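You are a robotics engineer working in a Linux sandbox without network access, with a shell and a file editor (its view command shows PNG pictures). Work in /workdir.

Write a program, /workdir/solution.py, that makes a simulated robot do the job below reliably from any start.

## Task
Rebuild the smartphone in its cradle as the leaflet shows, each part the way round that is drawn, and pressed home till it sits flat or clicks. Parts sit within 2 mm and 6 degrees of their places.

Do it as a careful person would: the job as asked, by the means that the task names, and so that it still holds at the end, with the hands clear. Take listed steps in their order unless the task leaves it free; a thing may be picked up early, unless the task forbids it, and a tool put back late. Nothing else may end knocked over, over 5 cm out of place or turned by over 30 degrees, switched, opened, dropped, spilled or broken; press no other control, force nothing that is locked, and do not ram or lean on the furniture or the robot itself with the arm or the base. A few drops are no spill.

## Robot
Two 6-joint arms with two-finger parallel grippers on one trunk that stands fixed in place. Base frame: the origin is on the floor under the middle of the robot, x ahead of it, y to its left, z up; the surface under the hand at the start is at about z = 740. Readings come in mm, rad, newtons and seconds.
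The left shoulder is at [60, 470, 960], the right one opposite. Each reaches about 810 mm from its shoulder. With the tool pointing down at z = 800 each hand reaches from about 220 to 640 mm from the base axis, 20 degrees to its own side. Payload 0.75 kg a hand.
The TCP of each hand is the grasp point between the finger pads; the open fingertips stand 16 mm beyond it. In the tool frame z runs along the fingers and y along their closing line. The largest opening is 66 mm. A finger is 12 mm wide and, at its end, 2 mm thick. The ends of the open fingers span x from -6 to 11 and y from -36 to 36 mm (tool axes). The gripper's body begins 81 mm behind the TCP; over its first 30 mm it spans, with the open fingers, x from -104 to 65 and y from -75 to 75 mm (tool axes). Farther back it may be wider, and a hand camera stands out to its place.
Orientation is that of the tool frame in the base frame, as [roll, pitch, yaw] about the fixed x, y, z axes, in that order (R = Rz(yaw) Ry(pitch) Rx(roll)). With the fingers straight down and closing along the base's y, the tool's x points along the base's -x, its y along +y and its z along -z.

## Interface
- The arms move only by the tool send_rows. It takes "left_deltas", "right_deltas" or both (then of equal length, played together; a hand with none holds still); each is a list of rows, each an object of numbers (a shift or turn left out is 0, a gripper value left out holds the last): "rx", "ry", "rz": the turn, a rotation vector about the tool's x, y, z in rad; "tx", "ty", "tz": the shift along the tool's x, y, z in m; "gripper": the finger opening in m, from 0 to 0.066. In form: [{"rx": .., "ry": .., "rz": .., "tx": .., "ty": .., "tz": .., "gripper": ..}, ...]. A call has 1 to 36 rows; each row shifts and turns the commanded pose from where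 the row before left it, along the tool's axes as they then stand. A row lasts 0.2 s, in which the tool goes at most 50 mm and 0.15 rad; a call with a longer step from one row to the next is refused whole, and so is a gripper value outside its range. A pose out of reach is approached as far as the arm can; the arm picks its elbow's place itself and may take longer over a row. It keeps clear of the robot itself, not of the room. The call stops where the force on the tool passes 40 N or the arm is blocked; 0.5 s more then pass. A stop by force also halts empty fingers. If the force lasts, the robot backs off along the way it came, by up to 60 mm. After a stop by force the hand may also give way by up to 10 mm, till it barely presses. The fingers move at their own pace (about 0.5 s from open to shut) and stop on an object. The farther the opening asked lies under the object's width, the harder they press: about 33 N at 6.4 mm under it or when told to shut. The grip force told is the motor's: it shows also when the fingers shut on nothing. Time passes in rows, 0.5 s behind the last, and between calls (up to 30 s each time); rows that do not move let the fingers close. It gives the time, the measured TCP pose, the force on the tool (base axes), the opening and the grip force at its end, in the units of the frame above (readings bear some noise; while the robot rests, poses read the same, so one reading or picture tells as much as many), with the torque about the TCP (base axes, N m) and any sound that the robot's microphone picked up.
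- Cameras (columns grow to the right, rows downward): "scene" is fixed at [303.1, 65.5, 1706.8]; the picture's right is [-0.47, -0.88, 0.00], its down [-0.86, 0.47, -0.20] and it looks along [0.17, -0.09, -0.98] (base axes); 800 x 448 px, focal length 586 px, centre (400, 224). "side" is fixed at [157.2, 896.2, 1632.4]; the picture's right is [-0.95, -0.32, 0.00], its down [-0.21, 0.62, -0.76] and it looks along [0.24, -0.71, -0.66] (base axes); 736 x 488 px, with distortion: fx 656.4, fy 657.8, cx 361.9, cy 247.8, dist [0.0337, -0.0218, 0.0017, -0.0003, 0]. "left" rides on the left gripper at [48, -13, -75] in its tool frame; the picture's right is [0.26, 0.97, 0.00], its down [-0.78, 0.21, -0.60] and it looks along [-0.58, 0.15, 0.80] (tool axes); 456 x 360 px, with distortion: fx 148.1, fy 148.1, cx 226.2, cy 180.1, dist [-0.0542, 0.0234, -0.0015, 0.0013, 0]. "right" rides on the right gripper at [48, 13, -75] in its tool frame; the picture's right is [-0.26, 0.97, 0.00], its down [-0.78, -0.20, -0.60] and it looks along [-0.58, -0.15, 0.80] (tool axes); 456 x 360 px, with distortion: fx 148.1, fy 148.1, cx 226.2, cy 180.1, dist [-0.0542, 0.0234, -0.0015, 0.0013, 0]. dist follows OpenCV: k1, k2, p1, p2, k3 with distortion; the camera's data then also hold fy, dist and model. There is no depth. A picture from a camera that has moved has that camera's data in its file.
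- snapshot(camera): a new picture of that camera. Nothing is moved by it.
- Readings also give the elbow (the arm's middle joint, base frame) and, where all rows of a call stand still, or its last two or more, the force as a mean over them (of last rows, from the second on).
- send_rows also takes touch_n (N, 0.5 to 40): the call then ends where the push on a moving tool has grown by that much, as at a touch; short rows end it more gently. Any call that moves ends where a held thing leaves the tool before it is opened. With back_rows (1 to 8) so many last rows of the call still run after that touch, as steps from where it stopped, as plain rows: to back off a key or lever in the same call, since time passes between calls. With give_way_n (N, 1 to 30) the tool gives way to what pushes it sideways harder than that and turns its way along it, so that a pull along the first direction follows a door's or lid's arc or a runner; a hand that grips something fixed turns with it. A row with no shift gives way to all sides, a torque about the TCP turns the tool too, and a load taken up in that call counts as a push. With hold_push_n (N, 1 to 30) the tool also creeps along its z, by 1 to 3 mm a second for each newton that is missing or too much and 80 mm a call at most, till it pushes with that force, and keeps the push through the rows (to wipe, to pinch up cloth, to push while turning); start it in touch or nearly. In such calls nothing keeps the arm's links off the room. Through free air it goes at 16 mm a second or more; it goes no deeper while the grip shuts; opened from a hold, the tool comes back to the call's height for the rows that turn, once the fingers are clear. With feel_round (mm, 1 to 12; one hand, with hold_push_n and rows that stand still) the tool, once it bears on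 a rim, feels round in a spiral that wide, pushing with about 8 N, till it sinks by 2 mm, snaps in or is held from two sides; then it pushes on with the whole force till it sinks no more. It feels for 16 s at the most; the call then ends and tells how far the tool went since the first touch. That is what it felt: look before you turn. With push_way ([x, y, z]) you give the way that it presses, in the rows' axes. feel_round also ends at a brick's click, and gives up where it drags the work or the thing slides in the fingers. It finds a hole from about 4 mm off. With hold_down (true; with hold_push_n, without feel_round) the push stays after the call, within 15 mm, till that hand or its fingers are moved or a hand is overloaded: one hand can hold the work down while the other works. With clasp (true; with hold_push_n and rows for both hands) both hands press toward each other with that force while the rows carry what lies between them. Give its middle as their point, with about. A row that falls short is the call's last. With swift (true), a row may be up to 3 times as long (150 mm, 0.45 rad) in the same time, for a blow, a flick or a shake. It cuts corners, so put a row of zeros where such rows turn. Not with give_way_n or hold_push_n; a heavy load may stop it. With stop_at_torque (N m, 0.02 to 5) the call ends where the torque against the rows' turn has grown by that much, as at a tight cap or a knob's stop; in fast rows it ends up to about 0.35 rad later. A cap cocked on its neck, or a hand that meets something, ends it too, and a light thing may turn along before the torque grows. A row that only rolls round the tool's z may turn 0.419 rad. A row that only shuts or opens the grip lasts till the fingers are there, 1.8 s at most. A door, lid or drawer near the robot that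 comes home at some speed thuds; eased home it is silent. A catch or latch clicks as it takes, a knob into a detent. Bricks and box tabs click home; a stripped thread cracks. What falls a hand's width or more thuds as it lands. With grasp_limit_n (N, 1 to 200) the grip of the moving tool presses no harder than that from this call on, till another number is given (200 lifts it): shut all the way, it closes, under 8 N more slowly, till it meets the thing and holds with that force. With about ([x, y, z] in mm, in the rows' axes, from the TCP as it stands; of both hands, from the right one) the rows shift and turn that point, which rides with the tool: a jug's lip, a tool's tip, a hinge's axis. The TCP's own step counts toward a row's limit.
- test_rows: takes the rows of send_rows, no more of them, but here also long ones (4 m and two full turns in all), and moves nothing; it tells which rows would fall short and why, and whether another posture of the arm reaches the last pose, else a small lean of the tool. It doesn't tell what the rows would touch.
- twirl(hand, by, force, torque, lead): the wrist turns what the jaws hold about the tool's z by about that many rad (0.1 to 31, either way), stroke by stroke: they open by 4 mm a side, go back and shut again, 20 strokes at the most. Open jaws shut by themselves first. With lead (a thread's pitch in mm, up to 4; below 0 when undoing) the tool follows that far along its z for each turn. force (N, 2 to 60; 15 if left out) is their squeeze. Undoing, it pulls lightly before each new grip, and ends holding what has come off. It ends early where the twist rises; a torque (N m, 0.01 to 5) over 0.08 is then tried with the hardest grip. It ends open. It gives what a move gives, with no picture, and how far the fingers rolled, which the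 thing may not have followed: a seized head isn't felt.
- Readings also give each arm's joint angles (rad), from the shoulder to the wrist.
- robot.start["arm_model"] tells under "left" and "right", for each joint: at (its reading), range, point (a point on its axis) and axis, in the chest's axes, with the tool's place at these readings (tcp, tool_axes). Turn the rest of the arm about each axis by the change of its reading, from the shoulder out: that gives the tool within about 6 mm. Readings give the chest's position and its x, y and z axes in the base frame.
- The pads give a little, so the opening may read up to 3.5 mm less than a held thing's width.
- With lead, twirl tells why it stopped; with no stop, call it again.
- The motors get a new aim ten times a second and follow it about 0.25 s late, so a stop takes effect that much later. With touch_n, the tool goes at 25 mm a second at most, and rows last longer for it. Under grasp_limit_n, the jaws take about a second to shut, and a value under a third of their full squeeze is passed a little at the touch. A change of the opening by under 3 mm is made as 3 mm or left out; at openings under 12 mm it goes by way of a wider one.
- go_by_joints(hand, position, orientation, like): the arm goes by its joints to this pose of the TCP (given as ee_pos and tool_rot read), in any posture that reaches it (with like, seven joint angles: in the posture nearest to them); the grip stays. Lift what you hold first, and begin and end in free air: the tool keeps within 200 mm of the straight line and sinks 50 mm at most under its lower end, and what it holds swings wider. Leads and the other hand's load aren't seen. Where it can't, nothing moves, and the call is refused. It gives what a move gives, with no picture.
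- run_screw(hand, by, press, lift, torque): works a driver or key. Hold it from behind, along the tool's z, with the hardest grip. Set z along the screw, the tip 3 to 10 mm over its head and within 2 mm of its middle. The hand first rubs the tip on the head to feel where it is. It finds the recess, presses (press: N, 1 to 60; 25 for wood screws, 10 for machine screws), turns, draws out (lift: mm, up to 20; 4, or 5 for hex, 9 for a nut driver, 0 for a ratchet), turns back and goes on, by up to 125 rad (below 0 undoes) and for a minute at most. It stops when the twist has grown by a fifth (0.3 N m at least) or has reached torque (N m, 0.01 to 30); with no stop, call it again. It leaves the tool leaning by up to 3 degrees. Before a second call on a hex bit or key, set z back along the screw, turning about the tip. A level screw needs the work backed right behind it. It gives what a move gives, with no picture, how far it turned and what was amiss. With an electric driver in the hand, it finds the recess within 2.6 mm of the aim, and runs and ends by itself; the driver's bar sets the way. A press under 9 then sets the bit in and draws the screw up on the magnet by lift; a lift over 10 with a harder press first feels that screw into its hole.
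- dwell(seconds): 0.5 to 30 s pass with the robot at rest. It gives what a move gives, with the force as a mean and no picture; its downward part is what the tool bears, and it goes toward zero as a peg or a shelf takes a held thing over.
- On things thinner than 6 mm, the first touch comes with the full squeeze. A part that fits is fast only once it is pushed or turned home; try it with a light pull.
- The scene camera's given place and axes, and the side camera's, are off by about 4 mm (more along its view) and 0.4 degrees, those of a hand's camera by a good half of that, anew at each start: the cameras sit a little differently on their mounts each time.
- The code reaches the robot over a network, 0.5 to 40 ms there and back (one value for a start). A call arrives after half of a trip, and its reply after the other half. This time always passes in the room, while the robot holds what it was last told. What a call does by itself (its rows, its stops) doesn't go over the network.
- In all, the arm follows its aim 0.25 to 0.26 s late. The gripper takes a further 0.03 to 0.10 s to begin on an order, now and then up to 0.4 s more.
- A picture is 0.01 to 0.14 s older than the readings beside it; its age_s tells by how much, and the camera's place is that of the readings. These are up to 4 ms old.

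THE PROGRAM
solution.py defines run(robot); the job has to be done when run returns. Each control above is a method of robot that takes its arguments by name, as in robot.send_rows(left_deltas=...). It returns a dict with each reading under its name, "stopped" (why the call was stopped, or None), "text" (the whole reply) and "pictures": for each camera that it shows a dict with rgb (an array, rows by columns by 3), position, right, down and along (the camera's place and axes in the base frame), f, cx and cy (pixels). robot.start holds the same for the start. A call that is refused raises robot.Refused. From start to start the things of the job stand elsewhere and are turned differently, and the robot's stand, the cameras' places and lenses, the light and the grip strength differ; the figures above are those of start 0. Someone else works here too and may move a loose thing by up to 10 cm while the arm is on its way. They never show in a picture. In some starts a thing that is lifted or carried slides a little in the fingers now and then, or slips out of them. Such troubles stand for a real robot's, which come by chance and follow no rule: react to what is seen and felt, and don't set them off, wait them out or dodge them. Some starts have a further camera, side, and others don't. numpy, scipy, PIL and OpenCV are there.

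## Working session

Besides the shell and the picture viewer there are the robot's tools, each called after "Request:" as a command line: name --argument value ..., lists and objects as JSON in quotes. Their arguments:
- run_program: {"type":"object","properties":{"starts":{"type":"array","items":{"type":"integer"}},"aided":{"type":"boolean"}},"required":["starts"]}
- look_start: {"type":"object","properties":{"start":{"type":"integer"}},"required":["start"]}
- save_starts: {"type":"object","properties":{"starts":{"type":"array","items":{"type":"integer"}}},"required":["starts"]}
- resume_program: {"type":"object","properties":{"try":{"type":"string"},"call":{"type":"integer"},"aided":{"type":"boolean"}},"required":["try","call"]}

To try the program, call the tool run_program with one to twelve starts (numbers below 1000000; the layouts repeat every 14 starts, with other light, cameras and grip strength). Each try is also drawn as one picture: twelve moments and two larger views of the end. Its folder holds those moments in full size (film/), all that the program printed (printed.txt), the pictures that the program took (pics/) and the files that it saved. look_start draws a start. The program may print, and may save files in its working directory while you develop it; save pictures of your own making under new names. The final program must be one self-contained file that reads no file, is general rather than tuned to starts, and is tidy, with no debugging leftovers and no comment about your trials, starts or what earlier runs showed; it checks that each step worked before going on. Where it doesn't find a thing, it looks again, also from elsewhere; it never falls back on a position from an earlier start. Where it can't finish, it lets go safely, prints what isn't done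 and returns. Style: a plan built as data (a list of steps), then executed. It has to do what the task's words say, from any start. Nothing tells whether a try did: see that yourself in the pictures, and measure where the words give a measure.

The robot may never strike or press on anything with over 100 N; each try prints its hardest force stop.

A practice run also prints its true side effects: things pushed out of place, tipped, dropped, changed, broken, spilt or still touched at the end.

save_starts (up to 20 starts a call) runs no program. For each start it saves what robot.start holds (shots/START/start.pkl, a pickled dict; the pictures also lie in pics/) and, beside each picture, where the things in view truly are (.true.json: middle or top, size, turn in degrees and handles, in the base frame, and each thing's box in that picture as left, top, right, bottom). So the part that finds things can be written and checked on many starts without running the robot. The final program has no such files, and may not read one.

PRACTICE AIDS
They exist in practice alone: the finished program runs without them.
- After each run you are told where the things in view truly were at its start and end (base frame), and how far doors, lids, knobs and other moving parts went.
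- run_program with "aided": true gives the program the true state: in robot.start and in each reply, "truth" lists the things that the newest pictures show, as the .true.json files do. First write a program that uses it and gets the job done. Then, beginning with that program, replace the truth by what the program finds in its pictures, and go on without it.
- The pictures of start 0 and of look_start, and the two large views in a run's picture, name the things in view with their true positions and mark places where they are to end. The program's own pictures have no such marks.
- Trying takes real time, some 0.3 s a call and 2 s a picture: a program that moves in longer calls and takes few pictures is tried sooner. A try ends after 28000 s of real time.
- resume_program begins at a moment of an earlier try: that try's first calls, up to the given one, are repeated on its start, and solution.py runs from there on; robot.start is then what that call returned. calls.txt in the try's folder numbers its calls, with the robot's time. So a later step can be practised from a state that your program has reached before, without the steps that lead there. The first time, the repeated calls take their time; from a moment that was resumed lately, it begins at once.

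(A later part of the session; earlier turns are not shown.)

```bash
cd /workdir && ls && wc -l src/* && cat src/a_head.py src/b_models.py
```

```text
build.py
dev
pics
runs
shots
solution.py
src
start0
tmp
   70 src/a_head.py
  177 src/b_models.py
  240 src/c_match.py
  272 src/d_arm.py
  144 src/e_sight.py
  485 src/f_job.py
   74 src/z_debug.py
 1462 total
"""Rebuilds the smartphone in its cradle.

The arms read their own pose only roughly, so the hand cameras do the measuring: drawn models of the parts are
matched to the pictures, and one Kalman filter keeps the poses of all things together with the arms' errors.
Lengths are in mm, angles in rad. The x axis of each thing runs along the phone, toward its camera end.
"""
import os                                                   #D
os.environ['OPENBLAS_NUM_THREADS'] = '1'                    #D
import sys, pickle, time; sys.path.insert(0, '/workdir/dev')  #D
from collections import Counter, namedtuple
from itertools import product

import cv2
import numpy as np
from scipy import ndimage
from scipy.spatial import ConvexHull
from scipy.spatial.transform import Rotation
cv2.setNumThreads(1)                                        #D
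np.set_printoptions(precision=2, suppress=True, linewidth=200)  #D


# ------------------------------------------------------------------------------------------------ poses

def turn(vector):
    return cv2.Rodrigues(np.asarray(vector, float))[0]


def pose_of(R=None, position=(0, 0, 0)):
    T = np.eye(4)
    if R is not None:
        T[:3, :3] = R
    T[:3, 3] = position
    return T


def flat(x=0., y=0., z=0., yaw=0.):
    return pose_of(turn([0, 0, yaw]), (x, y, z))


def raised(T, by):
    return flat(z=by) @ T


def twist(d):
    return pose_of(turn(d[3:]), d[:3])


def untwist(T):
    return np.r_[T[:3, 3], Rotation.from_matrix(T[:3, :3]).as_rotvec()]


def inv(T):
    return pose_of(T[:3, :3].T, -T[:3, :3].T @ T[:3, 3])


def apply(T, points):
    return np.asarray(points, float) @ T[:3, :3].T + T[:3, 3]


def yaw_of(T):
    return np.arctan2(T[1, 0], T[0, 0])


def adjoint(T):
    R = T[:3, :3]
    return np.block([[R, np.cross(T[:3, 3], R.T).T], [np.zeros((3, 3)), R]])


def spread(shift, height, tilt, yaw):
    return np.array([shift, shift, height, tilt, tilt, yaw], float)
# ------------------------------------------------------------------------------------------------ things

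TABLE_Z, MAT_HEIGHT, STAND_HEIGHT = 740., 6., 7.
PLAY = .3
SIGNS = list(product((-1, 1), repeat=2))

# How a part enters its place, along x and y.  inset: how far inside its place the leading corner comes down.
# rise: how much higher the opposite edges are.  hover: the corner's height.  slack: how far it may be off.
Entry = namedtuple('Entry', 'inset rise hover slack')
NEST = Entry((0, 0), (0, 0), -1.5, (.8, .8))
POCKET = Entry((1.6, 1.6), (1.1, 1.1), -1.5, (1., 1.))
ON_TOP = Entry((0, 0), (0, 0), 1.5, (.5, .5))
OVER = Entry((0, -1.6), (0, 6.), 2.5, (.4, 1.))

# size: length, width, height.  host, seat: what takes the part, and where.  mat, stand: where it is laid out.
# bite: height of the fingertips over its underside.  period: the turn in degrees after which it looks the same.
Part = namedtuple('Part', 'size host seat mat stand bite period entry clicks')
FRAME = 'screen frame'
PARTS = {
    FRAME: Part((136, 60, 4.4), 'cradle', (0, 0, 11.3), 'wide mat', (52, -45), .6, 360, NEST, False),
    'earpiece': Part((10, 18, 4.5), FRAME, (56, -17.5, 4.4), 'module mat', (85, -62), 1.3, 180, POCKET, False),
    'wide camera': Part((12, 12, 6), FRAME, (55, 3, 4.4), 'module mat', (85, 0), 2.4, 90, POCKET, True),
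    'main camera': Part((14, 14, 7), FRAME, (54, 19.5, 4.4), 'module mat', (85, 62), 2.8, 90, POCKET, True),
    'vibration unit': Part((16, 11, 5), FRAME, (-51.2, -21.2, 4.4), 'module mat', (30, -62), 1.6, 180, POCKET, False),
    'charging socket': Part((18, 14, 5), FRAME, (-51.2, -5.6, 4.4), 'module mat', (30, 0), 1.6, 360, POCKET, True),
    'loudspeaker': Part((18, 22, 5), FRAME, (-51.2, 15.6, 4.4), 'module mat', (30, 62), 1.6, 180, POCKET, False),
    'main board': Part((24, 53, 2), FRAME, (32, 0, 4.4), 'wide mat', (-85, -45), .2, 360, POCKET, False),
    'card reader': Part((14, 17, 3), 'main board', (0, -14.3, 2), 'module mat', (-25, -35), .5, 180, POCKET, True),
    'chip shield': Part((18, 24, 3), 'main board', (0, 11.7, 2), 'module mat', (-25, 35), .5, 180, POCKET, True),
    'battery': Part((56, 53, 4.6), FRAME, (-11.2, 0, 4.4), 'wide mat', (-85, 45), 1.2, 360, POCKET, False),
    'speaker cover': Part((18, 55, 1.5), FRAME, (-51.2, 0, 9.7), 'module mat', (-82, -45), -2.5, 180, ON_TOP, True),
    'board cover': Part((24, 55, 1.5), FRAME, (32, 0, 9.7), 'module mat', (-82, 45), -2.5, 180, ON_TOP, True),
    'back cover': Part((136, 60, 9), FRAME, (0, 0, 4.4), None, None, 4., 360, OVER, True),
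}
MATS = {'module mat': (230, 190), 'wide mat': (260, 190)}

UNKNOWN = '?'
PAINTS = dict(
    table=(106, 134, 147), mat=(185, 182, 165), stand=(120, 117, 103), finger=(34, 33, 31), plate=(62, 64, 66),
    nest=(180, 178, 160), guide=(170, 168, 150), chamfer=(200, 198, 180), screw=(190, 190, 185), ochre=(170, 134, 35),
    yellow=(205, 165, 52), black=(30, 30, 30), metal=(142, 144, 140), pocket=(114, 116, 114), brass=(188, 153, 65),
    charcoal=(56, 56, 54), ring=(176, 176, 170), lens=(35, 35, 35), iris=(54, 66, 118), red=(172, 68, 53),
    slot=(58, 48, 45), cone=(90, 92, 90), blue=(60, 93, 150), tin=(188, 188, 180), chip=(48, 50, 54),
    white=(220, 216, 198), silver=(203, 202, 194), orange=(155, 83, 40), copper=(178, 113, 62), dot=(80, 58, 40),
    gold=(215, 188, 82), green=(55, 107, 70), clip=(120, 135, 115), grey=(128, 130, 128), band=(205, 168, 45),
    teal=(55, 138, 126), island=(62, 64, 62))


def rect(length, width, x=0., y=0., radius=0.):
    arc = np.linspace(0, np.pi / 2, 4 if radius > 1.6 else 2) if radius else [0.]
    return np.array([(x + a * (length / 2 - radius) + radius * np.cos(t + i * np.pi / 2),
                      y + b * (width / 2 - radius) + radius * np.sin(t + i * np.pi / 2))
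                     for i, (a, b) in enumerate([(1, 1), (-1, 1), (-1, -1), (1, -1)]) for t in arc])


def disc(diameter, x=0., y=0.):
    t = np.arange(14) * np.pi / 7
    return np.c_[x + .508 * diameter * np.cos(t), y + .508 * diameter * np.sin(t)]


def arrow(tail, tip, half_width):
    return np.array([(tip, 0), (tail, half_width), (tail, -half_width)], float)


def at_height(outline, z):
    return np.c_[outline, np.full(len(outline), float(z))]


def decals(z, *marks):
    return [(at_height(outline, z + .01 * (i + 1)), paint) for i, (outline, paint) in enumerate(marks)]


def prism(outline, bottom, top, paint, top_outline=None):
    """The faces of an upright body; its sides are painted by the way they face, as they catch the light differently."""
    low, high = at_height(outline, bottom), at_height(outline if top_outline is None else top_outline, top)
    faces = [(high, paint)]
    for i in range(-1, len(low) - 1):
        out = np.cross(low[i + 1] - low[i], high[i] - low[i])
        way = int(np.round(np.arctan2(out[1], out[0]) / (np.pi / 2) + .01)) % 4
        faces.append((np.array([low[i], low[i + 1], high[i + 1], high[i]]), f'{paint}|{way}'))
    return faces


def hull(points, paint):
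    shell = ConvexHull(points)
    rings = [(points[corners], plane[:3]) for corners, plane in zip(shell.simplices, shell.equations)]
    return [(r if np.cross(r[1] - r[0], r[2] - r[0]) @ out > 0 else r[::-1], paint) for r, out in rings]


def brackets(name, paint):
    """The four corner pieces that hold a part on its host."""
    (length, width, _), (x, y, z) = PARTS[name].size, PARTS[name].seat
    a, b = length / 2 + PLAY, width / 2 + PLAY
    return [face for i, j in SIGNS
            for outline in (rect(4, 1, x + i * (a - 1), y + j * (b + .5)), rect(1, 4, x + i * (a + .5), y + j * (b - 1)))
            for face in prism(outline, z, z + 1.45, paint)]


class Shape:
    """Flat convex faces, each a ring of corners with a paint."""

    def __init__(self, faces):
        self.paints = [paint for _, paint in faces]
        self.corners = np.vstack([ring for ring, _ in faces])
        self.first = np.cumsum([0] + [len(ring) for ring, _ in faces])
        self.next = np.arange(len(self.corners)) + 1
        self.next[self.first[1:] - 1] = self.first[:-1]
        normals = np.add.reduceat(np.cross(self.corners, self.corners[self.next]), self.first[:-1])
        self.normals = normals / np.maximum(np.linalg.norm(normals, axis=1), 1e-9)[:, None]


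def part_shape(name, paint, *marks, radius=0., proud=.25, more=()):
    length, width, height = PARTS[name].size
    return Shape(prism(rect(length, width, radius=radius), 0, height, paint) + decals(height + proud, *marks) + list(more))


def frame_shape():
    held = [name for name, part in PARTS.items() if part.host == FRAME and part.entry is POCKET]
    pockets = [(rect(*np.subtract(PARTS[name].size[:2], 2), *PARTS[name].seat[:2]), 'pocket') for name in held]
    more = [face for name in held for face in brackets(name, 'black')]
    more += prism(rect(1, 23.6, 65), 4.4, 7, 'black') + prism(rect(1, 23.6, -65), 4.4, 7, 'black')
    return part_shape(FRAME, 'metal', *pockets, (arrow(-9.6, 10.5, 13), 'yellow'), radius=6, proud=0, more=more)


def cradle_shape():
    faces = prism(rect(175.6, 99.4, radius=4.8), -6, 0, 'plate')
    faces += decals(0, (arrow(-14.1, 16, 18), 'ochre'), (arrow(72, 86.4, 10.3), 'ochre'))
    for i in (-1, 1):
        faces += prism(rect(29, 70, i * 58.6, radius=1.5), 0, 11.3, 'nest')
    for i, j in SIGNS:
        faces += decals(0, (disc(7, i * 81.1, j * 43.1), 'screw'), (disc(3, i * 81.1, j * 43.1), 'plate'))
        for foot, crest in ((rect(3.4, 18, i * 70.1, j * 21.4), rect(.8, 18, i * 71.4, j * 21.4)),
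                            (rect(21.1, 3.4, i * 61.25, j * 32.1), rect(21.1, .8, i * 61.25, j * 33.4))):
            faces += prism(foot, 11.3, 14.1, 'guide') + prism(foot, 14.1, 15.2, 'chamfer', crest)
    return Shape(faces)


def mat_shape(mat):
    stands = [rect(.6 * part.size[0], .6 * part.size[1], *part.stand) for part in PARTS.values() if part.mat == mat]
    return Shape(prism(rect(*MATS[mat], radius=7.5), -MAT_HEIGHT, 0, 'mat')
                 + [face for outline in stands for face in prism(outline, 0, STAND_HEIGHT, 'stand')])


def finger_shape(opening):
    """The fingers in the tool's axes; only their ends are drawn, what lies behind them just hides the view."""
    end = np.array([(8.4, .1, 16.6), (-1.5, .1, 16.6), (8.4, 1.5, 16.6), (-1.5, 1.5, 16.6),
                    (15.7, 2.8, -15), (-11.55, 2.8, -15), (15.9, 12.95, -15), (-7.55, 12.95, -15)])
    root = np.array([(15.5, 2.5, -14), (-13, 2.5, -14), (15.5, 13, -14), (-10, 13, -14), (24, 4.5, -44), (24, 24, -44),
                     (27, 5.5, -54), (27, 25, -54), (-28, 6, -55), (-28, 25, -55), (24, 6, -72), (24, 26, -72),
                     (-28, 7, -72), (-28, 26, -72)])
    return Shape([face for side in (-1, 1) for points, paint in ((end, 'finger'), (root, UNKNOWN))
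                  for face in hull((points + (0, opening / 2, 0)) * (1, side, 1), paint)])


SHAPES = {name: part_shape(name, *paints, **options) for name, paints, options in [
    ('main camera', ['brass', (disc(11.2), 'ring'), (disc(9.55), 'lens'), (disc(4.3), 'iris')], {}),
    ('wide camera', ['charcoal', (disc(9.75), 'ring'), (disc(7.85), 'lens'), (disc(3.7), 'iris')], {}),
    ('earpiece', ['red', (rect(3.7, 12.7, radius=1.2), 'slot')], {}),
    ('loudspeaker', ['charcoal', (rect(12.3, 16.4, radius=2.5), 'ring'), (rect(8, 12.15, radius=2), 'cone')], {}),
    ('charging socket', ['blue', (rect(8.1, 9.1, -4.5), 'tin'), (rect(4, 4, 4.65, 3), 'chip'),
                         (rect(1.2, 2.4, 5.8, -3.5), 'tin'), (rect(1.2, 2.4, 3.3, -3.5), 'tin')], {}),
    ('vibration unit', ['silver', (rect(10.8, 5.8), 'orange')], {}),
    ('chip shield', ['copper', *[(disc(1.4, x, y), 'dot') for x in (-4, 4) for y in (-7, 0, 7)]], {}),
    ('card reader', ['white', (rect(7.9, 9.9, radius=1), 'gold'), (rect(7.9, .4), 'dot')], {}),
    ('board cover', ['grey', (rect(1.65, 18, 6, -14), 'gold'), (rect(1.65, 18, -6, 14), 'gold')], dict(radius=1)),
    ('speaker cover', ['charcoal', (rect(1.65, 18, 4.5, -14), 'gold'), (rect(1.65, 18, -4.5, 14), 'gold')], dict(radius=1)),
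    ('main board', ['green', (rect(9, 9, 1, 14.7), 'chip'), (rect(6, 5, 3, 4.9), 'chip'),
                    (rect(2.2, 1.2, -3.9, 7.9), 'white'), (rect(1.2, 2.2, -3.9, 4.9), 'white'),
                    *[(rect(1.8, 3, x, y), 'gold') for x in (-3.6, 0, 3.6) for y in (-16.55, -12.05)]],
     dict(proud=0, more=brackets('chip shield', 'clip') + brackets('card reader', 'black'))),
    ('battery', ['charcoal', (rect(9.5, 51, 22.3), 'band'), (rect(36, 45, -6), UNKNOWN)], {}),
    ('back cover', ['teal', (rect(17.5, 33, 54, 11.7, radius=4), 'island'), (disc(13, 54, 19.5), 'ring'),
                    (disc(10.6, 54, 19.5), 'lens'), (disc(11, 54, 3), 'ring'), (disc(8.6, 54, 3), 'lens'),
                    (rect(7, 30, -42), UNKNOWN)], dict(radius=6)),
]}
SHAPES.update({FRAME: frame_shape(), 'cradle': cradle_shape(), **{mat: mat_shape(mat) for mat in MATS}})
TABLE = Shape(decals(TABLE_Z, (rect(450, 1100, 530), 'table')))
```

```bash
cd /workdir && cat src/c_match.py src/d_arm.py
```

```text
# ------------------------------------------------------------------------------------------------ matching

RGB_TO_YCC = np.array([[.299, .587, .114], [-.169, -.331, .5], [.5, -.419, -.081]], np.float32) * 1.7


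def colour_of(paint):
    name, _, side = paint.partition('|')
    return RGB_TO_YCC @ np.array(PAINTS.get(name, (0, 0, 0)), np.float32) * (.72 if side else 1)


def smooth(image, sigma):
    return cv2.GaussianBlur(image, (0, 0), sigma)


def grow(mask, by):
    return cv2.dilate(mask.astype(np.uint8), cv2.getStructuringElement(cv2.MORPH_ELLIPSE, (2 * by + 1,) * 2)) > 0


def raster(bodies, x0, y0, pitch, width, height):
    """Draws (shape, pose in the camera) pairs on a grid of the plane z = 1.

    Returns each pixel's face number, its inverse depth, and the paint and body number of each face."""
    xs = (x0 + pitch * np.arange(width)).astype(np.float32)
    ys = (y0 + pitch * np.arange(height)).astype(np.float32)
    near, face = np.zeros((height, width), np.float32), np.zeros((height, width), np.int16)
    drawn = [(UNKNOWN, -1)]
    for body, (shape, T) in enumerate(bodies):
        corners, normals, first = apply(T, shape.corners), shape.normals @ T[:3, :3].T, shape.first[:-1]
        offsets = np.sum(normals * corners[first], 1)
        cells = (corners[:, :2] / np.maximum(corners[:, 2:], 1e-3) - (x0, y0)) / pitch
        low = np.clip(np.ceil(np.minimum.reduceat(cells, first)), 0, (width, height)).astype(int)
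        high = np.clip(np.floor(np.maximum.reduceat(cells, first)) + 1, 0, (width, height)).astype(int)
        behind = np.minimum.reduceat(corners[:, 2], first) < 1
        low[behind], high[behind] = 0, (width, height)
        edges = np.cross(corners[shape.next], corners)
        edges[np.abs(edges[:, 0]) < 1e-9, 0] = 1e-9
        slope, start, is_left = -edges[:, 1:2] / edges[:, :1], -edges[:, 2:] / edges[:, :1], edges[:, :1] > 0
        planes = (normals / np.minimum(offsets, -1e-3)[:, None]).astype(np.float32)
        facing = (offsets < -1e-3) & (high > low).all(1) & (np.maximum.reduceat(corners[:, 2], first) > 1)
        for f in np.flatnonzero(facing):
            ring = slice(shape.first[f], shape.first[f + 1])
            box = slice(low[f, 1], high[f, 1]), slice(low[f, 0], high[f, 0])
            x, y = xs[box[1]], ys[box[0]]
            cut = slope[ring] * y + start[ring]
            left = np.where(is_left[ring], cut, -1e9).max(0).astype(np.float32)[:, None]
            right = np.where(is_left[ring], 1e9, cut).min(0).astype(np.float32)[:, None]
            nearness = (planes[f, 1] * y + planes[f, 2])[:, None] + planes[f, 0] * x
            front = (x >= left) & (x <= right) & (nearness > near[box])
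            np.copyto(near[box], nearness, where=front)
            np.copyto(face[box], len(drawn), where=front)
            drawn.append((shape.paints[f], body))
    return face, near, drawn


def from_above(bodies, x, y, half, pitch):
    """The paints, and each pixel's paint number and height, in a square around (x, y); columns run along x, rows along y."""
    size, distance, level = 2 * int(half / pitch) + 1, 4000., bodies[0][1][2, 3]
    view, corner = inv(pose_of(np.diag([1., -1, -1]), (x, y, level + distance))), -(size // 2) * pitch / distance
    face, near, drawn = raster([(shape, view @ T) for shape, T in bodies], corner, corner, pitch / distance, size, size)
    paints, numbers = np.unique([paint.partition('|')[0] for paint, _ in drawn], return_inverse=True)
    return paints, numbers[face[::-1]], level + distance - 1 / np.maximum(near[::-1], .5 / distance)


class Picture:
    def __init__(self, taken, blur=.7):
        self.image = taken['rgb'].astype(np.float32) @ RGB_TO_YCC.T
        self.focal = np.array([taken['f'], taken.get('fy', taken['f'])])
        self.centre = np.array([taken['cx'], taken['cy']])
        self.size = np.array(self.image.shape[1::-1])
        self.distortion = taken.get('dist', (0, 0, 0, 0, 0))
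        U, _, V = np.linalg.svd(np.array([taken['right'], taken['down'], taken['along']], float).T)
        self.pose = pose_of(U @ V, taken['position'])
        self.blur, self.levels = blur, {}

    def sample(self, points, step):
        """The colours at which points in the camera's axes show, smoothed for a step in pixels, and which are in view."""
        if step not in self.levels:
            self.levels[step] = smooth(self.image, .8 * np.sqrt(step * step - 1)) if step > 1 else self.image
        x, y = (points[:, :2] / np.maximum(points[:, 2:], 1)).T
        k1, k2, p1, p2, _ = self.distortion
        r2 = np.minimum(x * x + y * y, 6)
        gain = 1 + r2 * (k1 + k2 * r2)
        u = self.focal[0] * (x * gain + 2 * p1 * x * y + p2 * (r2 + 2 * x * x)) + self.centre[0]
        v = self.focal[1] * (y * gain + p1 * (r2 + 2 * y * y) + 2 * p2 * x * y) + self.centre[1]
        inside = (u > 1) & (u < self.size[0] - 2) & (v > 1) & (v < self.size[1] - 2)
        u, v = (np.resize(a.astype(np.float32), (len(points) // 256 + 1, 256)) for a in (u, v))
        colours = cv2.remap(self.levels[step], u, v, cv2.INTER_CUBIC, borderMode=cv2.BORDER_REPLICATE)
        return colours.reshape(-1, 3)[:len(points)], inside


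class Template:
    """The models as the camera should see them, kept for a band of pixels along the edges of the moving ones."""

    def __init__(self, picture, moving, still, step):
        self.picture, self.step, self.empty = picture, step, True
        self.pitch = pitch = step / picture.focal[0]
        corners = np.vstack([apply(T, shape.corners) for shape, T in moving])
        seen = corners[:, :2] / np.maximum(corners[:, 2:], 5)
        self.low = low = np.maximum(seen.min(0) - 6 * pitch, -picture.centre / picture.focal)
        high = np.minimum(seen.max(0) + 6 * pitch, (picture.size - picture.centre) / picture.focal)
        width, height = np.ceil((high - low) / pitch).astype(int)
        self.size = height, width
        if min(self.size) < 8:
            return
        fine, blur = (3, picture.blur) if step == 1 else (2, .8)
        face, near, drawn = raster(moving + still, *(low - pitch * (fine - 1) / (2 * fine)), pitch / fine, width * fine, height * fine)
        paints = [UNKNOWN] + sorted({paint for paint, _ in drawn} - {UNKNOWN})
        label = np.array([paints.index(paint) for paint, _ in drawn], np.uint8)[face]
        mine = np.array([0 <= body < len(moving) for _, body in drawn])[face]

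        def pooled(mask):
            return cv2.resize(mask.view(np.uint8) * 255, (width, height), interpolation=cv2.INTER_AREA) > 0

        square, reach = np.ones((3, 3), np.uint8), int(1.5 + 1.5 * blur)
        own = cv2.dilate(near * mine, square)
        edges = pooled((cv2.dilate(label, square) != cv2.erode(label, square)) & (own > 0))
        known = ~grow(pooled((label == 0) | ~mine & (own > 0) & (near > own * 1.012)), reach)
        known[[0, 1, -2, -1]] = known[:, [0, 1, -2, -1]] = False
        band = grow(edges, reach + 2) & known
        self.at, self.core = np.nonzero(band), grow(edges, reach)[band]
        if self.core.sum() < 20:
            return
        self.empty, count = False, len(self.core)
        own, mine = (layer[fine // 2::fine, fine // 2::fine] for layer in (own, mine))
        self.label, self.palette = label[fine // 2::fine, fine // 2::fine], np.array([colour_of(p) for p in paints])  #D
        self.mine = mine[band]
        nearness = np.where(mine, cv2.dilate(own, square), cv2.dilate(own, np.ones((2 * reach + 5,) * 2, np.uint8)))[band]
        self.points = np.c_[low[0] + pitch * self.at[1], low[1] + pitch * self.at[0], np.ones(count)] / np.maximum(nearness, 1e-4)[:, None]
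        slot = np.full(self.size, -1)
        slot[band] = np.arange(count)
        beside = (slot[self.at[0] + dy, self.at[1] + dx] for dy, dx in ((0, 1), (0, -1), (1, 0), (-1, 0)))
        self.beside = [np.where(other < 0, slot[band], other) for other in beside]
        shares, colours = [], []
        for number, box in enumerate(ndimage.find_objects(label), 1):
            if box is None:
                continue
            y, x = (slice(max(b.start // fine - reach - 2, 0), min(b.stop // fine + reach + 3, n)) for b, n in zip(box, self.size))
            rows = slot[y, x]
            if rows.max() >= 0:
                patch = (label[y.start * fine:y.stop * fine, x.start * fine:x.stop * fine] == number).astype(np.float32)
                patch = smooth(cv2.resize(patch, rows.shape[::-1], interpolation=cv2.INTER_AREA), blur)
                shares.append(np.zeros((2, count), np.float32))
                shares[-1][:, rows[rows >= 0]] = patch[rows >= 0], (smooth(patch, .9) if step == 1 else patch)[rows >= 0]
                colours.append(colour_of(paints[number]))
        self.bright_share, self.hue_share = np.stack(shares, 2)
        self.colours = self.nominal = np.array(colours)
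        self.trust = np.ones(count, np.float32)

    def painted(self, colours):
        return np.hstack([self.bright_share @ colours[:, :1], self.hue_share @ colours[:, 1:]])

    def gradients(self, values):
        east, west, south, north = (values[other] for other in self.beside)
        return (east - west) / 2, (south - north) / 2, east + west + south + north - 4 * values

    def around(self, values, sigma):
        sheet = np.zeros(self.size + values.shape[1:], np.float32)
        sheet[self.at] = values
        box = (int(2.4 * sigma) | 1,) * 2
        return (smooth(sheet, sigma) if sigma < 2 else cv2.blur(cv2.blur(sheet, box), box))[self.at]

    def explain(self, shift, freedom):
        """What is left of the picture once light and paints are fitted, with the moving bodies shifted."""
        image, self.inside = self.picture.sample(apply(shift, self.points), self.step)
        weight = self.inside * (self.trust + .02)
        sums = self.around(np.c_[weight * image[:, 0], weight * (self.bright_share @ self.colours[:, 0])], 5) + 1e-2
        shade = sums[:, 0] / sums[:, 1]
        level = (weight @ image[:, 0] + 1) / (weight @ (self.bright_share @ self.nominal[:, 0]) + 1)
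        image /= (np.clip(shade * (weight.sum() + 1e-6) / (weight @ shade + 1e-6), .3, 3) * level)[:, None]
        if freedom:
            ridge, fitted = 1.5 / freedom, []
            for share, channels in ((self.bright_share, slice(0, 1)), (self.hue_share, slice(1, 3))):
                weighted = (share * weight[:, None]).T
                fitted.append(np.linalg.solve(weighted @ share + ridge * np.eye(len(weighted)),
                                              weighted @ image[:, channels] + ridge * self.nominal[:, channels]))
            self.colours = np.hstack(fitted).astype(np.float32)
        self.image, self.model = image, self.painted(self.colours)
        return image - self.model

    def normal_equations(self, shift, anchor, freedom, scale):
        """Least squares for a further shift, counted in the axes of anchor."""
        rest = self.explain(shift, freedom)
        gx, gy, bend = self.gradients(self.model)
        slope = (gx * gx + gy * gy).sum(1)
        use = self.core & self.inside & (slope > 12)
        bend = bend[:, 0] * use
        self.softer = float((self.trust * bend) @ rest[:, 0] / ((self.trust * bend) @ bend + 1e3))
        rest[:, 0] -= self.softer * bend
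        local = self.around(np.c_[(rest * rest).sum(1), slope], .8)
        self.trust = (1 / (1 + local[:, 0] / (3 * scale ** 2 + .5 * local[:, 1]))).astype(np.float32)
        points, weight, gx, gy, rest = self.points[use], self.trust[use] / (1 + slope[use] / 2500), gx[use], gy[use], rest[use]
        flows = []
        for axis in (0, 1):
            way = np.zeros_like(points)
            way[:, axis], way[:, 2] = 1, -points[:, axis] / points[:, 2]
            way /= self.pitch * points[:, 2:]
            flows.append(np.hstack([way @ anchor[:3, :3], np.cross(points - anchor[:3, 3], way) @ anchor[:3, :3]]))
        U, V = flows
        xx, xy, yy = ((weight * (a * b).sum(1))[:, None] for a, b in ((gx, gx), (gx, gy), (gy, gy)))
        noise = 8 * max(weight @ (rest * rest).sum(1) / (weight.sum() + 1e-6), 30)
        return ((U.T @ (xx * U + xy * V) + V.T @ (xy * U + yy * V)) / noise,
                -(U.T @ (weight * (gx * rest).sum(1)) + V.T @ (weight * (gy * rest).sum(1))) / noise)

    def likeness(self):
        """How well the fine structure of the picture goes with that of the model, from -1 to 1."""
        if self.empty:
            return 0.
        inside = self.inside[:, None].astype(np.float32)
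        weight = self.around(inside[:, 0], 2.5)[:, None] + 1e-3
        a, b = ((layer - self.around(layer * inside, 2.5) / weight) * inside * self.core[:, None]
                for layer in (self.image, self.painted((self.nominal + self.colours) / 2)))
        return float((a * b).sum() / np.sqrt((a * a).sum() * (b * b).sum() + 1e-6))

    def support(self):
        """The share of the model's edges that the picture shows too, in the colours they should have."""
        if self.empty:
            return 0.
        seen, drawn = (np.hstack(self.gradients(layer * np.float32([1, 2, 2]))[:2]) for layer in (self.image, self.painted(self.nominal)))
        power = (drawn * drawn).sum(1)
        weight = self.core * self.inside * power / (power + 60)
        return float(weight @ (2 * (seen * drawn).sum(1) / ((seen * seen).sum(1) + power + 1e-3)) / (weight.sum() + 5))


def align(picture, moving, still, anchor, prior, steps):
    """Shifts the moving bodies, as one, till they match the picture; all poses are in the camera's axes.

    Returns the shift in the axes of anchor, the information that the picture gives on it, and the last template."""
    stiffness, shift, information = np.linalg.inv(prior), np.eye(4), np.zeros((6, 6))
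    for step in steps:
        now, further = anchor @ shift, np.eye(4)
        template = Template(picture, [(shape, now @ inv(anchor) @ T) for shape, T in moving], still, step)
        for i in range(0 if template.empty else 9):
            freedom, scale = (1 if i else .05, 8) if step == 1 else (.03 * (i > 2), 16)
            information, pull = template.normal_equations(now @ further @ inv(now), now, freedom, scale)
            change = np.linalg.solve(information + stiffness, pull - stiffness @ untwist(shift @ further))
            further = further @ twist(change)
            if i > 1 and change @ information @ change < .1:
                break
        shift = shift @ further
    return untwist(shift), information, template
# ------------------------------------------------------------------------------------------------ belief

class Belief:
    """A Kalman filter over the arms' joint offsets and the poses of things, each relative to its parent."""

    def __init__(self):
        self.local, self.parent, self.slot, self.readings = {}, {}, {}, {}
        self.cov = np.zeros((0, 0))

    def put(self, name, parent, value, sigma):
        if name not in self.slot:
            self.slot[name] = slice(len(self.cov), len(self.cov) + 6)
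            self.cov = np.pad(self.cov, (0, 6))
        self.local[name], self.parent[name] = value, parent
        self.cov[self.slot[name]] = self.cov[:, self.slot[name]] = 0
        self.loosen(name, sigma)

    def loosen(self, name, sigma):
        self.cov[self.slot[name], self.slot[name]] += np.diag(np.square(sigma))

    def fade(self, name, keep, sigma):
        self.local[name] = twist(keep * untwist(self.local[name]))
        self.cov[self.slot[name]] *= keep
        self.cov[:, self.slot[name]] *= keep
        self.loosen(name, sigma * np.sqrt(1 - keep ** 2))

    def locate(self, name, seen_from=None):
        """A pose, and how it changes with the state, in its own axes."""
        T, J = np.eye(4), np.zeros((6, len(self.cov)))
        if name is not None:
            local, own = self.local[name], np.eye(6)
            if name in self.readings:
                remainder, angles = self.readings[name]
                local, own = forward(angles + self.local[name])
                local = remainder @ local
            T, J = self.locate(self.parent[name])
            T, J = T @ local, adjoint(inv(local)) @ J
            J[:, self.slot[name]] += own
        if seen_from is not None:
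            origin, K = self.locate(seen_from)
            T = inv(origin) @ T
            J = J - adjoint(inv(T)) @ K
        return T, J

    def pose(self, name, seen_from=None):
        return self.locate(name, seen_from)[0]

    def hand_over(self, name, parent, sigma):
        T, J = self.locate(name, parent)
        self.cov[self.slot[name]] = J @ self.cov
        self.cov[:, self.slot[name]] = self.cov @ J.T
        self.local[name], self.parent[name] = T, parent
        self.loosen(name, sigma)

    def learn(self, J, prior, shift, information):
        """Takes in that the quantity J, expected within the covariance prior, is best estimated as shift."""
        gain = self.cov @ J.T @ np.linalg.inv(prior)
        step = gain @ shift
        self.cov -= gain @ (prior - np.linalg.inv(np.linalg.inv(prior) + information)) @ gain.T
        self.cov = (self.cov + self.cov.T) / 2
        for name, slot in self.slot.items():
            self.local[name] = self.local[name] + step[slot] if name in self.readings else self.local[name] @ twist(step[slot])

    def family(self, name, without=()):
        children = [child for child, parent in self.parent.items() if parent == name and child not in without]
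        return [name] + [member for child in children for member in self.family(child, without)]


# ------------------------------------------------------------------------------------------------ arms

SIDE = {'left': 1, 'right': -1}
SHOULDER = {hand: np.array([60., 470. * side, 960.]) for hand, side in SIDE.items()}
LINKS = [(0, 0, 0), (0, 0, 0), (59.55, 0, 300), (300, 0, 0), (0, 0, 0), (0, 0, 0)]
AXES = np.eye(3)[[2, 1, 1, 0, 1, 0]]
WRIST_TO_TOOL = pose_of([[0, 0, 1], [0, 1, 0], [-1, 0, 0]], (199.7, 0, 0))
JOINT_STOPS = np.array([(-3.05, -1.8, .25, -3.05, -1.8, -3.04), (3.05, 1.215, 3.1, 3.05, 2.19, 3.04)])
WORKING_RANGE = np.array([(-2.5, -1.5, .5, -2.2, .2, -2.9), (2.5, 1.175, 2.7, 2.2, 2.05, 2.9)])
FRICTION = np.array([7, 16, 11, 4, 4, 5]) * 1e-3
STIFFNESS = np.array([75, 200, 170, 23, 28, 10]) * 1e3
WOBBLE = spread(.5, .5, .005, .005)
TIP = np.array([3.5, 0, 16.6])
HAND_OUTLINE = np.array([(x, side * y, z) for x, y, z in ((-104, 35, -96), (65, 40, -81), (0, 75, -81), (3.5, 36, 16.6))
                         for side in (-1, 1)])


def forward(angles):
    """The tool's pose from the shoulder at these joint angles, and its Jacobian in the tool's own axes."""
    T, points, axes = np.eye(4), [], []
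    for angle, axis, link in zip(angles - (0, 0, np.pi / 2, 0, 0, 0), AXES, LINKS):
        T = T @ pose_of(turn(axis * angle), link)
        points.append(T[:3, 3])
        axes.append(T[:3, :3] @ axis)
    T = T @ WRIST_TO_TOOL
    return T, np.hstack([np.cross(axes, T[:3, 3] - points) @ T[:3, :3], axes @ T[:3, :3]]).T


def backward(T):
    """Joint angles (elbow up, wrist bent down) for a tool pose; out of reach, the elbow comes out too straight."""
    wrist = T @ inv(WRIST_TO_TOOL)
    x, y, z = wrist[:3, 3]
    upper, fore, crook = np.hypot(*LINKS[2][::2]), LINKS[3][0], np.arctan2(*LINKS[2][::2])
    bend = np.arccos(np.clip((x * x + y * y + z * z - upper ** 2 - fore ** 2) / (2 * upper * fore), -1, 1))
    waist = np.arctan2(y, x)
    shoulder = np.arctan2(np.hypot(x, y), z) - np.arctan2(fore * np.sin(bend), upper + fore * np.cos(bend)) - crook
    R = (turn([0, 0, waist]) @ turn([0, shoulder + bend + crook - np.pi / 2, 0])).T @ wrist[:3, :3]
    return np.array([waist, shoulder, bend + crook,
                     np.arctan2(R[1, 0], -R[2, 0]), np.arccos(np.clip(R[0, 0], -1, 1)), np.arctan2(R[0, 1], R[0, 2])])


def tip_jacobian(angles):
    tool, J = forward(angles)
    return tool[:3, :3] @ (adjoint(pose_of(None, -TIP)) @ J)[:3]


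def leaning(heading, lean, height=0.):
    """The tool's pose when the fingers point toward heading, lean from the plumb line and end at this height."""
    R = turn([0, 0, heading]) @ turn([0, -lean, 0]) @ np.diag([1., -1, -1])
    point = TIP - (5 * np.clip(lean / .4, -1, 1), 0, 0)
    lowest = min(R[2] @ (TIP + (x, 0, 0) - point) for x in (-6, 6))
    return pose_of(R, (0, 0, height - lowest) - R @ point)


def row_between(A, B):
    step = untwist(inv(A) @ B) * (1e-3, 1e-3, 1e-3, 1, 1, 1)
    return dict(zip(('tx', 'ty', 'tz', 'rx', 'ry', 'rz'), map(float, step)))


class Dropped(Exception):
    pass


class Arm:
    """Leads one soft arm by the aims of its joints, allowing for their friction and for the sag it has met."""

    def __init__(self, robot, belief, hand):
        self.robot, self.belief, self.hand = robot, belief, hand
        self.base, self.joints, self.tool, self.camera = (f'{hand} {what}' for what in ('base', 'joints', 'tool', 'camera'))
        self.sag, self.read, self.blur, self.clicked, self.holding = np.zeros(6), None, .7, False, 0.
        belief.put(self.base, None, pose_of(None, SHOULDER[hand]), spread(5, .5, .0005, .001))
        belief.put(self.joints, self.base, np.zeros(6), [.012, .008, .008, .05, .05, .05])
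        belief.put(self.tool, self.joints, np.eye(4), WOBBLE)
        self.take(robot.start)
        self.aim = self.angles
        mount = inv(self.read) @ Picture(robot.start['pictures'][hand]).pose
        belief.put(self.camera, self.tool, mount, spread(2.2, 2.2, .006, .006))

    def take(self, reply):
        """Takes in the readings of a reply."""
        def told(what):
            return np.array(reply[f'{self.hand}_{what}'], float)

        read = pose_of(Rotation.from_euler('xyz', told('tool_rot')).as_matrix(), told('ee_pos'))
        if self.read is not None:
            moved = untwist(inv(self.read) @ read) * (1, 1, 1, 200, 200, 200)
            self.belief.fade(self.tool, np.exp(-np.linalg.norm(moved) / 200), WOBBLE)
        mirror = np.array([-1, 1, 1, -1, 1, -1]) if self.hand == 'left' else 1
        self.read, self.angles, self.opening = read, told('joint angles')[[0, 1, 3, 4, 5, 6]] * mirror, float(told('grip_width'))
        self.belief.readings[self.joints] = pose_of(None, -SHOULDER[self.hand]) @ read @ inv(forward(self.angles)[0]), self.angles
        self.clicked |= any(word in str(reply.get('heard')) for word in ('snap', 'click'))
        self.force, self.time, self.reply = told('wrist_force'), reply['time_s'], {k: v for k, v in reply.items() if k not in ('pictures', 'truth', 'arm_model')}  #D
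        news = [l for l in reply['text'].split('\n') if l and not l.startswith(('left_', 'right_', 'time_s', 'chest', 'truth')) and 'joints allow' not in l and 'stops so far' not in l]  #D
        if news and reply is not self.robot.start: note('NEWS', self.time, news)  #D

    def pose(self):
        return self.belief.pose(self.tool)

    def tip(self):
        return apply(self.pose(), TIP)

    def angles_for(self, T):
        """The joint readings at which the tool truly has this pose."""
        local = self.belief.local
        return backward(inv(local[self.base]) @ T @ inv(local[self.tool])) - local[self.joints]

    def pose_at(self, angles):
        local = self.belief.local
        return local[self.base] @ forward(angles + local[self.joints])[0] @ local[self.tool]

    def reaches(self, T, spare=0.):
        angles = self.angles_for(T)
        return bool(np.all((angles > WORKING_RANGE[0] + spare) & (angles < WORKING_RANGE[1] - spare)))

    def works_at(self, T, spare=0.):
        """Tells whether the hand can come down onto a pose from above."""
        return self.reaches(T, spare) and self.reaches(raised(T, 40), spare)

    def call(self, rows, **options):
        reply = self.robot.send_rows(**{self.hand + '_deltas': rows}, **options)
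        self.take(reply)
        ran = not reply['stopped'] and 'out of reach' not in reply['text']
        if not ran:
            self.aim = self.angles
        if self.holding and ('left the tool' in reply['text'] or self.opening < self.holding - 3):
            self.holding = 0.
            raise Dropped
        return ran

    def send(self, aims, opening=None, rest=1, pace=1., **options):
        """Leads the joints' aim through these angles; tells whether all of it ran."""
        legs = []
        for aim in np.clip(aims, *JOINT_STOPS):
            start, count, excess = legs[-1][1] if legs else self.aim, 1, 1
            while excess >= 1:
                count = int(np.ceil(count * excess))
                stops = [start + (aim - start) * i / count for i in range(count + 1)]
                poses = [forward(angles)[0] for angles in stops]
                steps = np.array([untwist(inv(A) @ B) for A, B in zip(poses, poses[1:])]).reshape(-1, 2, 3)
                excess = (np.linalg.norm(steps, axis=2) / (48, .145)).max() / pace
            legs += zip(map(row_between, poses, poses[1:]), stops[1:])
        if opening is not None:
            legs[0][0]['gripper'] = float(np.clip(opening / 1000, 0, .066))
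        legs += [({}, legs[-1][1])] * rest
        for first in range(0, len(legs), 36):
            rows, stops = zip(*legs[first:first + 36])
            self.aim = stops[-1]
            if not self.call(list(rows), **options):
                return False
        return True

    def through(self, path):
        """The aims that lead the joints through these angles against their weight and friction."""
        return [now + self.sag + FRICTION * np.clip((now - before) / .004, -1, 1) for before, now in zip([self.angles] + path, path)]

    def bracing(self, force):
        """What the aims must lie ahead of the joints for the fingertips to push with this force."""
        return tip_jacobian(self.angles).T @ force / STIFFNESS

    def open(self, to, rest=2):
        self.holding = 0.
        self.send([self.aim], to, rest)

    def shut(self, force):
        self.send([self.aim], 0, rest=7, grasp_limit_n=force)

    def rise(self, by, **options):
        T = self.pose()
        self.send(self.through([self.angles_for(raised(T, by * share)) for share in (.15, .4, 1)]), **options)

    def way_to(self, T, ceiling, load=()):
        """Joint angles that lead up, over and down to a pose, with the hand and its load above a height in between."""
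        outline = np.vstack([HAND_OUTLINE, *load])

        def lifted(pose):
            return self.angles_for(raised(pose, max(ceiling - apply(pose, outline)[:, 2].min(), 0)))

        first, last = lifted(self.pose()), lifted(T)
        count = int(np.abs(last - first).max() / .27) + 1
        return [lifted(self.pose_at(first + (last - first) * i / count)) for i in range(count + 1)]

    def run_in(self, T, rise=8., way=(), learn=1., **options):
        """Comes down onto a pose with every joint turning its set way, so that friction holds each back alike each time.

        Returns by how much the fingertips missed it."""
        goal = self.angles_for(T)
        J, wrist = tip_jacobian(goal), np.array([.016 * np.sign(goal[3]), .016, .012])
        run = np.r_[np.linalg.solve(J[:, :3], (0, 0, -rise) - J[:, 3:] @ wrist), wrist]
        ran = self.send(self.through([*way] + [goal - share * run for share in (1, .7, .35, 0)]), **options)
        miss = apply(T, TIP) - self.tip()
        if ran and self.reaches(T, -.03):
            J = forward(self.angles + self.belief.local[self.joints])[1]
            share = learn if len(way) or np.linalg.norm(miss) < 3.5 else learn / 3
            self.sag = np.clip(self.sag + share * np.linalg.solve(J, untwist(inv(self.pose()) @ T)), -.05, .05)
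        note(f'   run t={self.time} miss', miss, T[:3, :3] @ untwist(inv(self.pose()) @ T)[3:] * 1e3, 'F', self.force, 'sag', (self.sag * 1e3).round(), 'q', self.angles, level=2)  #D
        return miss

    def settle(self, T, aside, height, rise=8., tries=10):
        """Runs in till the fingertips are within these distances of a pose, allowing a little more each time."""
        for i in range(tries):
            miss = self.run_in(T, rise, learn=.4 if i else .7) / (1 + .08 * i)
            if np.hypot(*miss[:2]) < aside and abs(miss[2]) < height:
                return True
        return False
```

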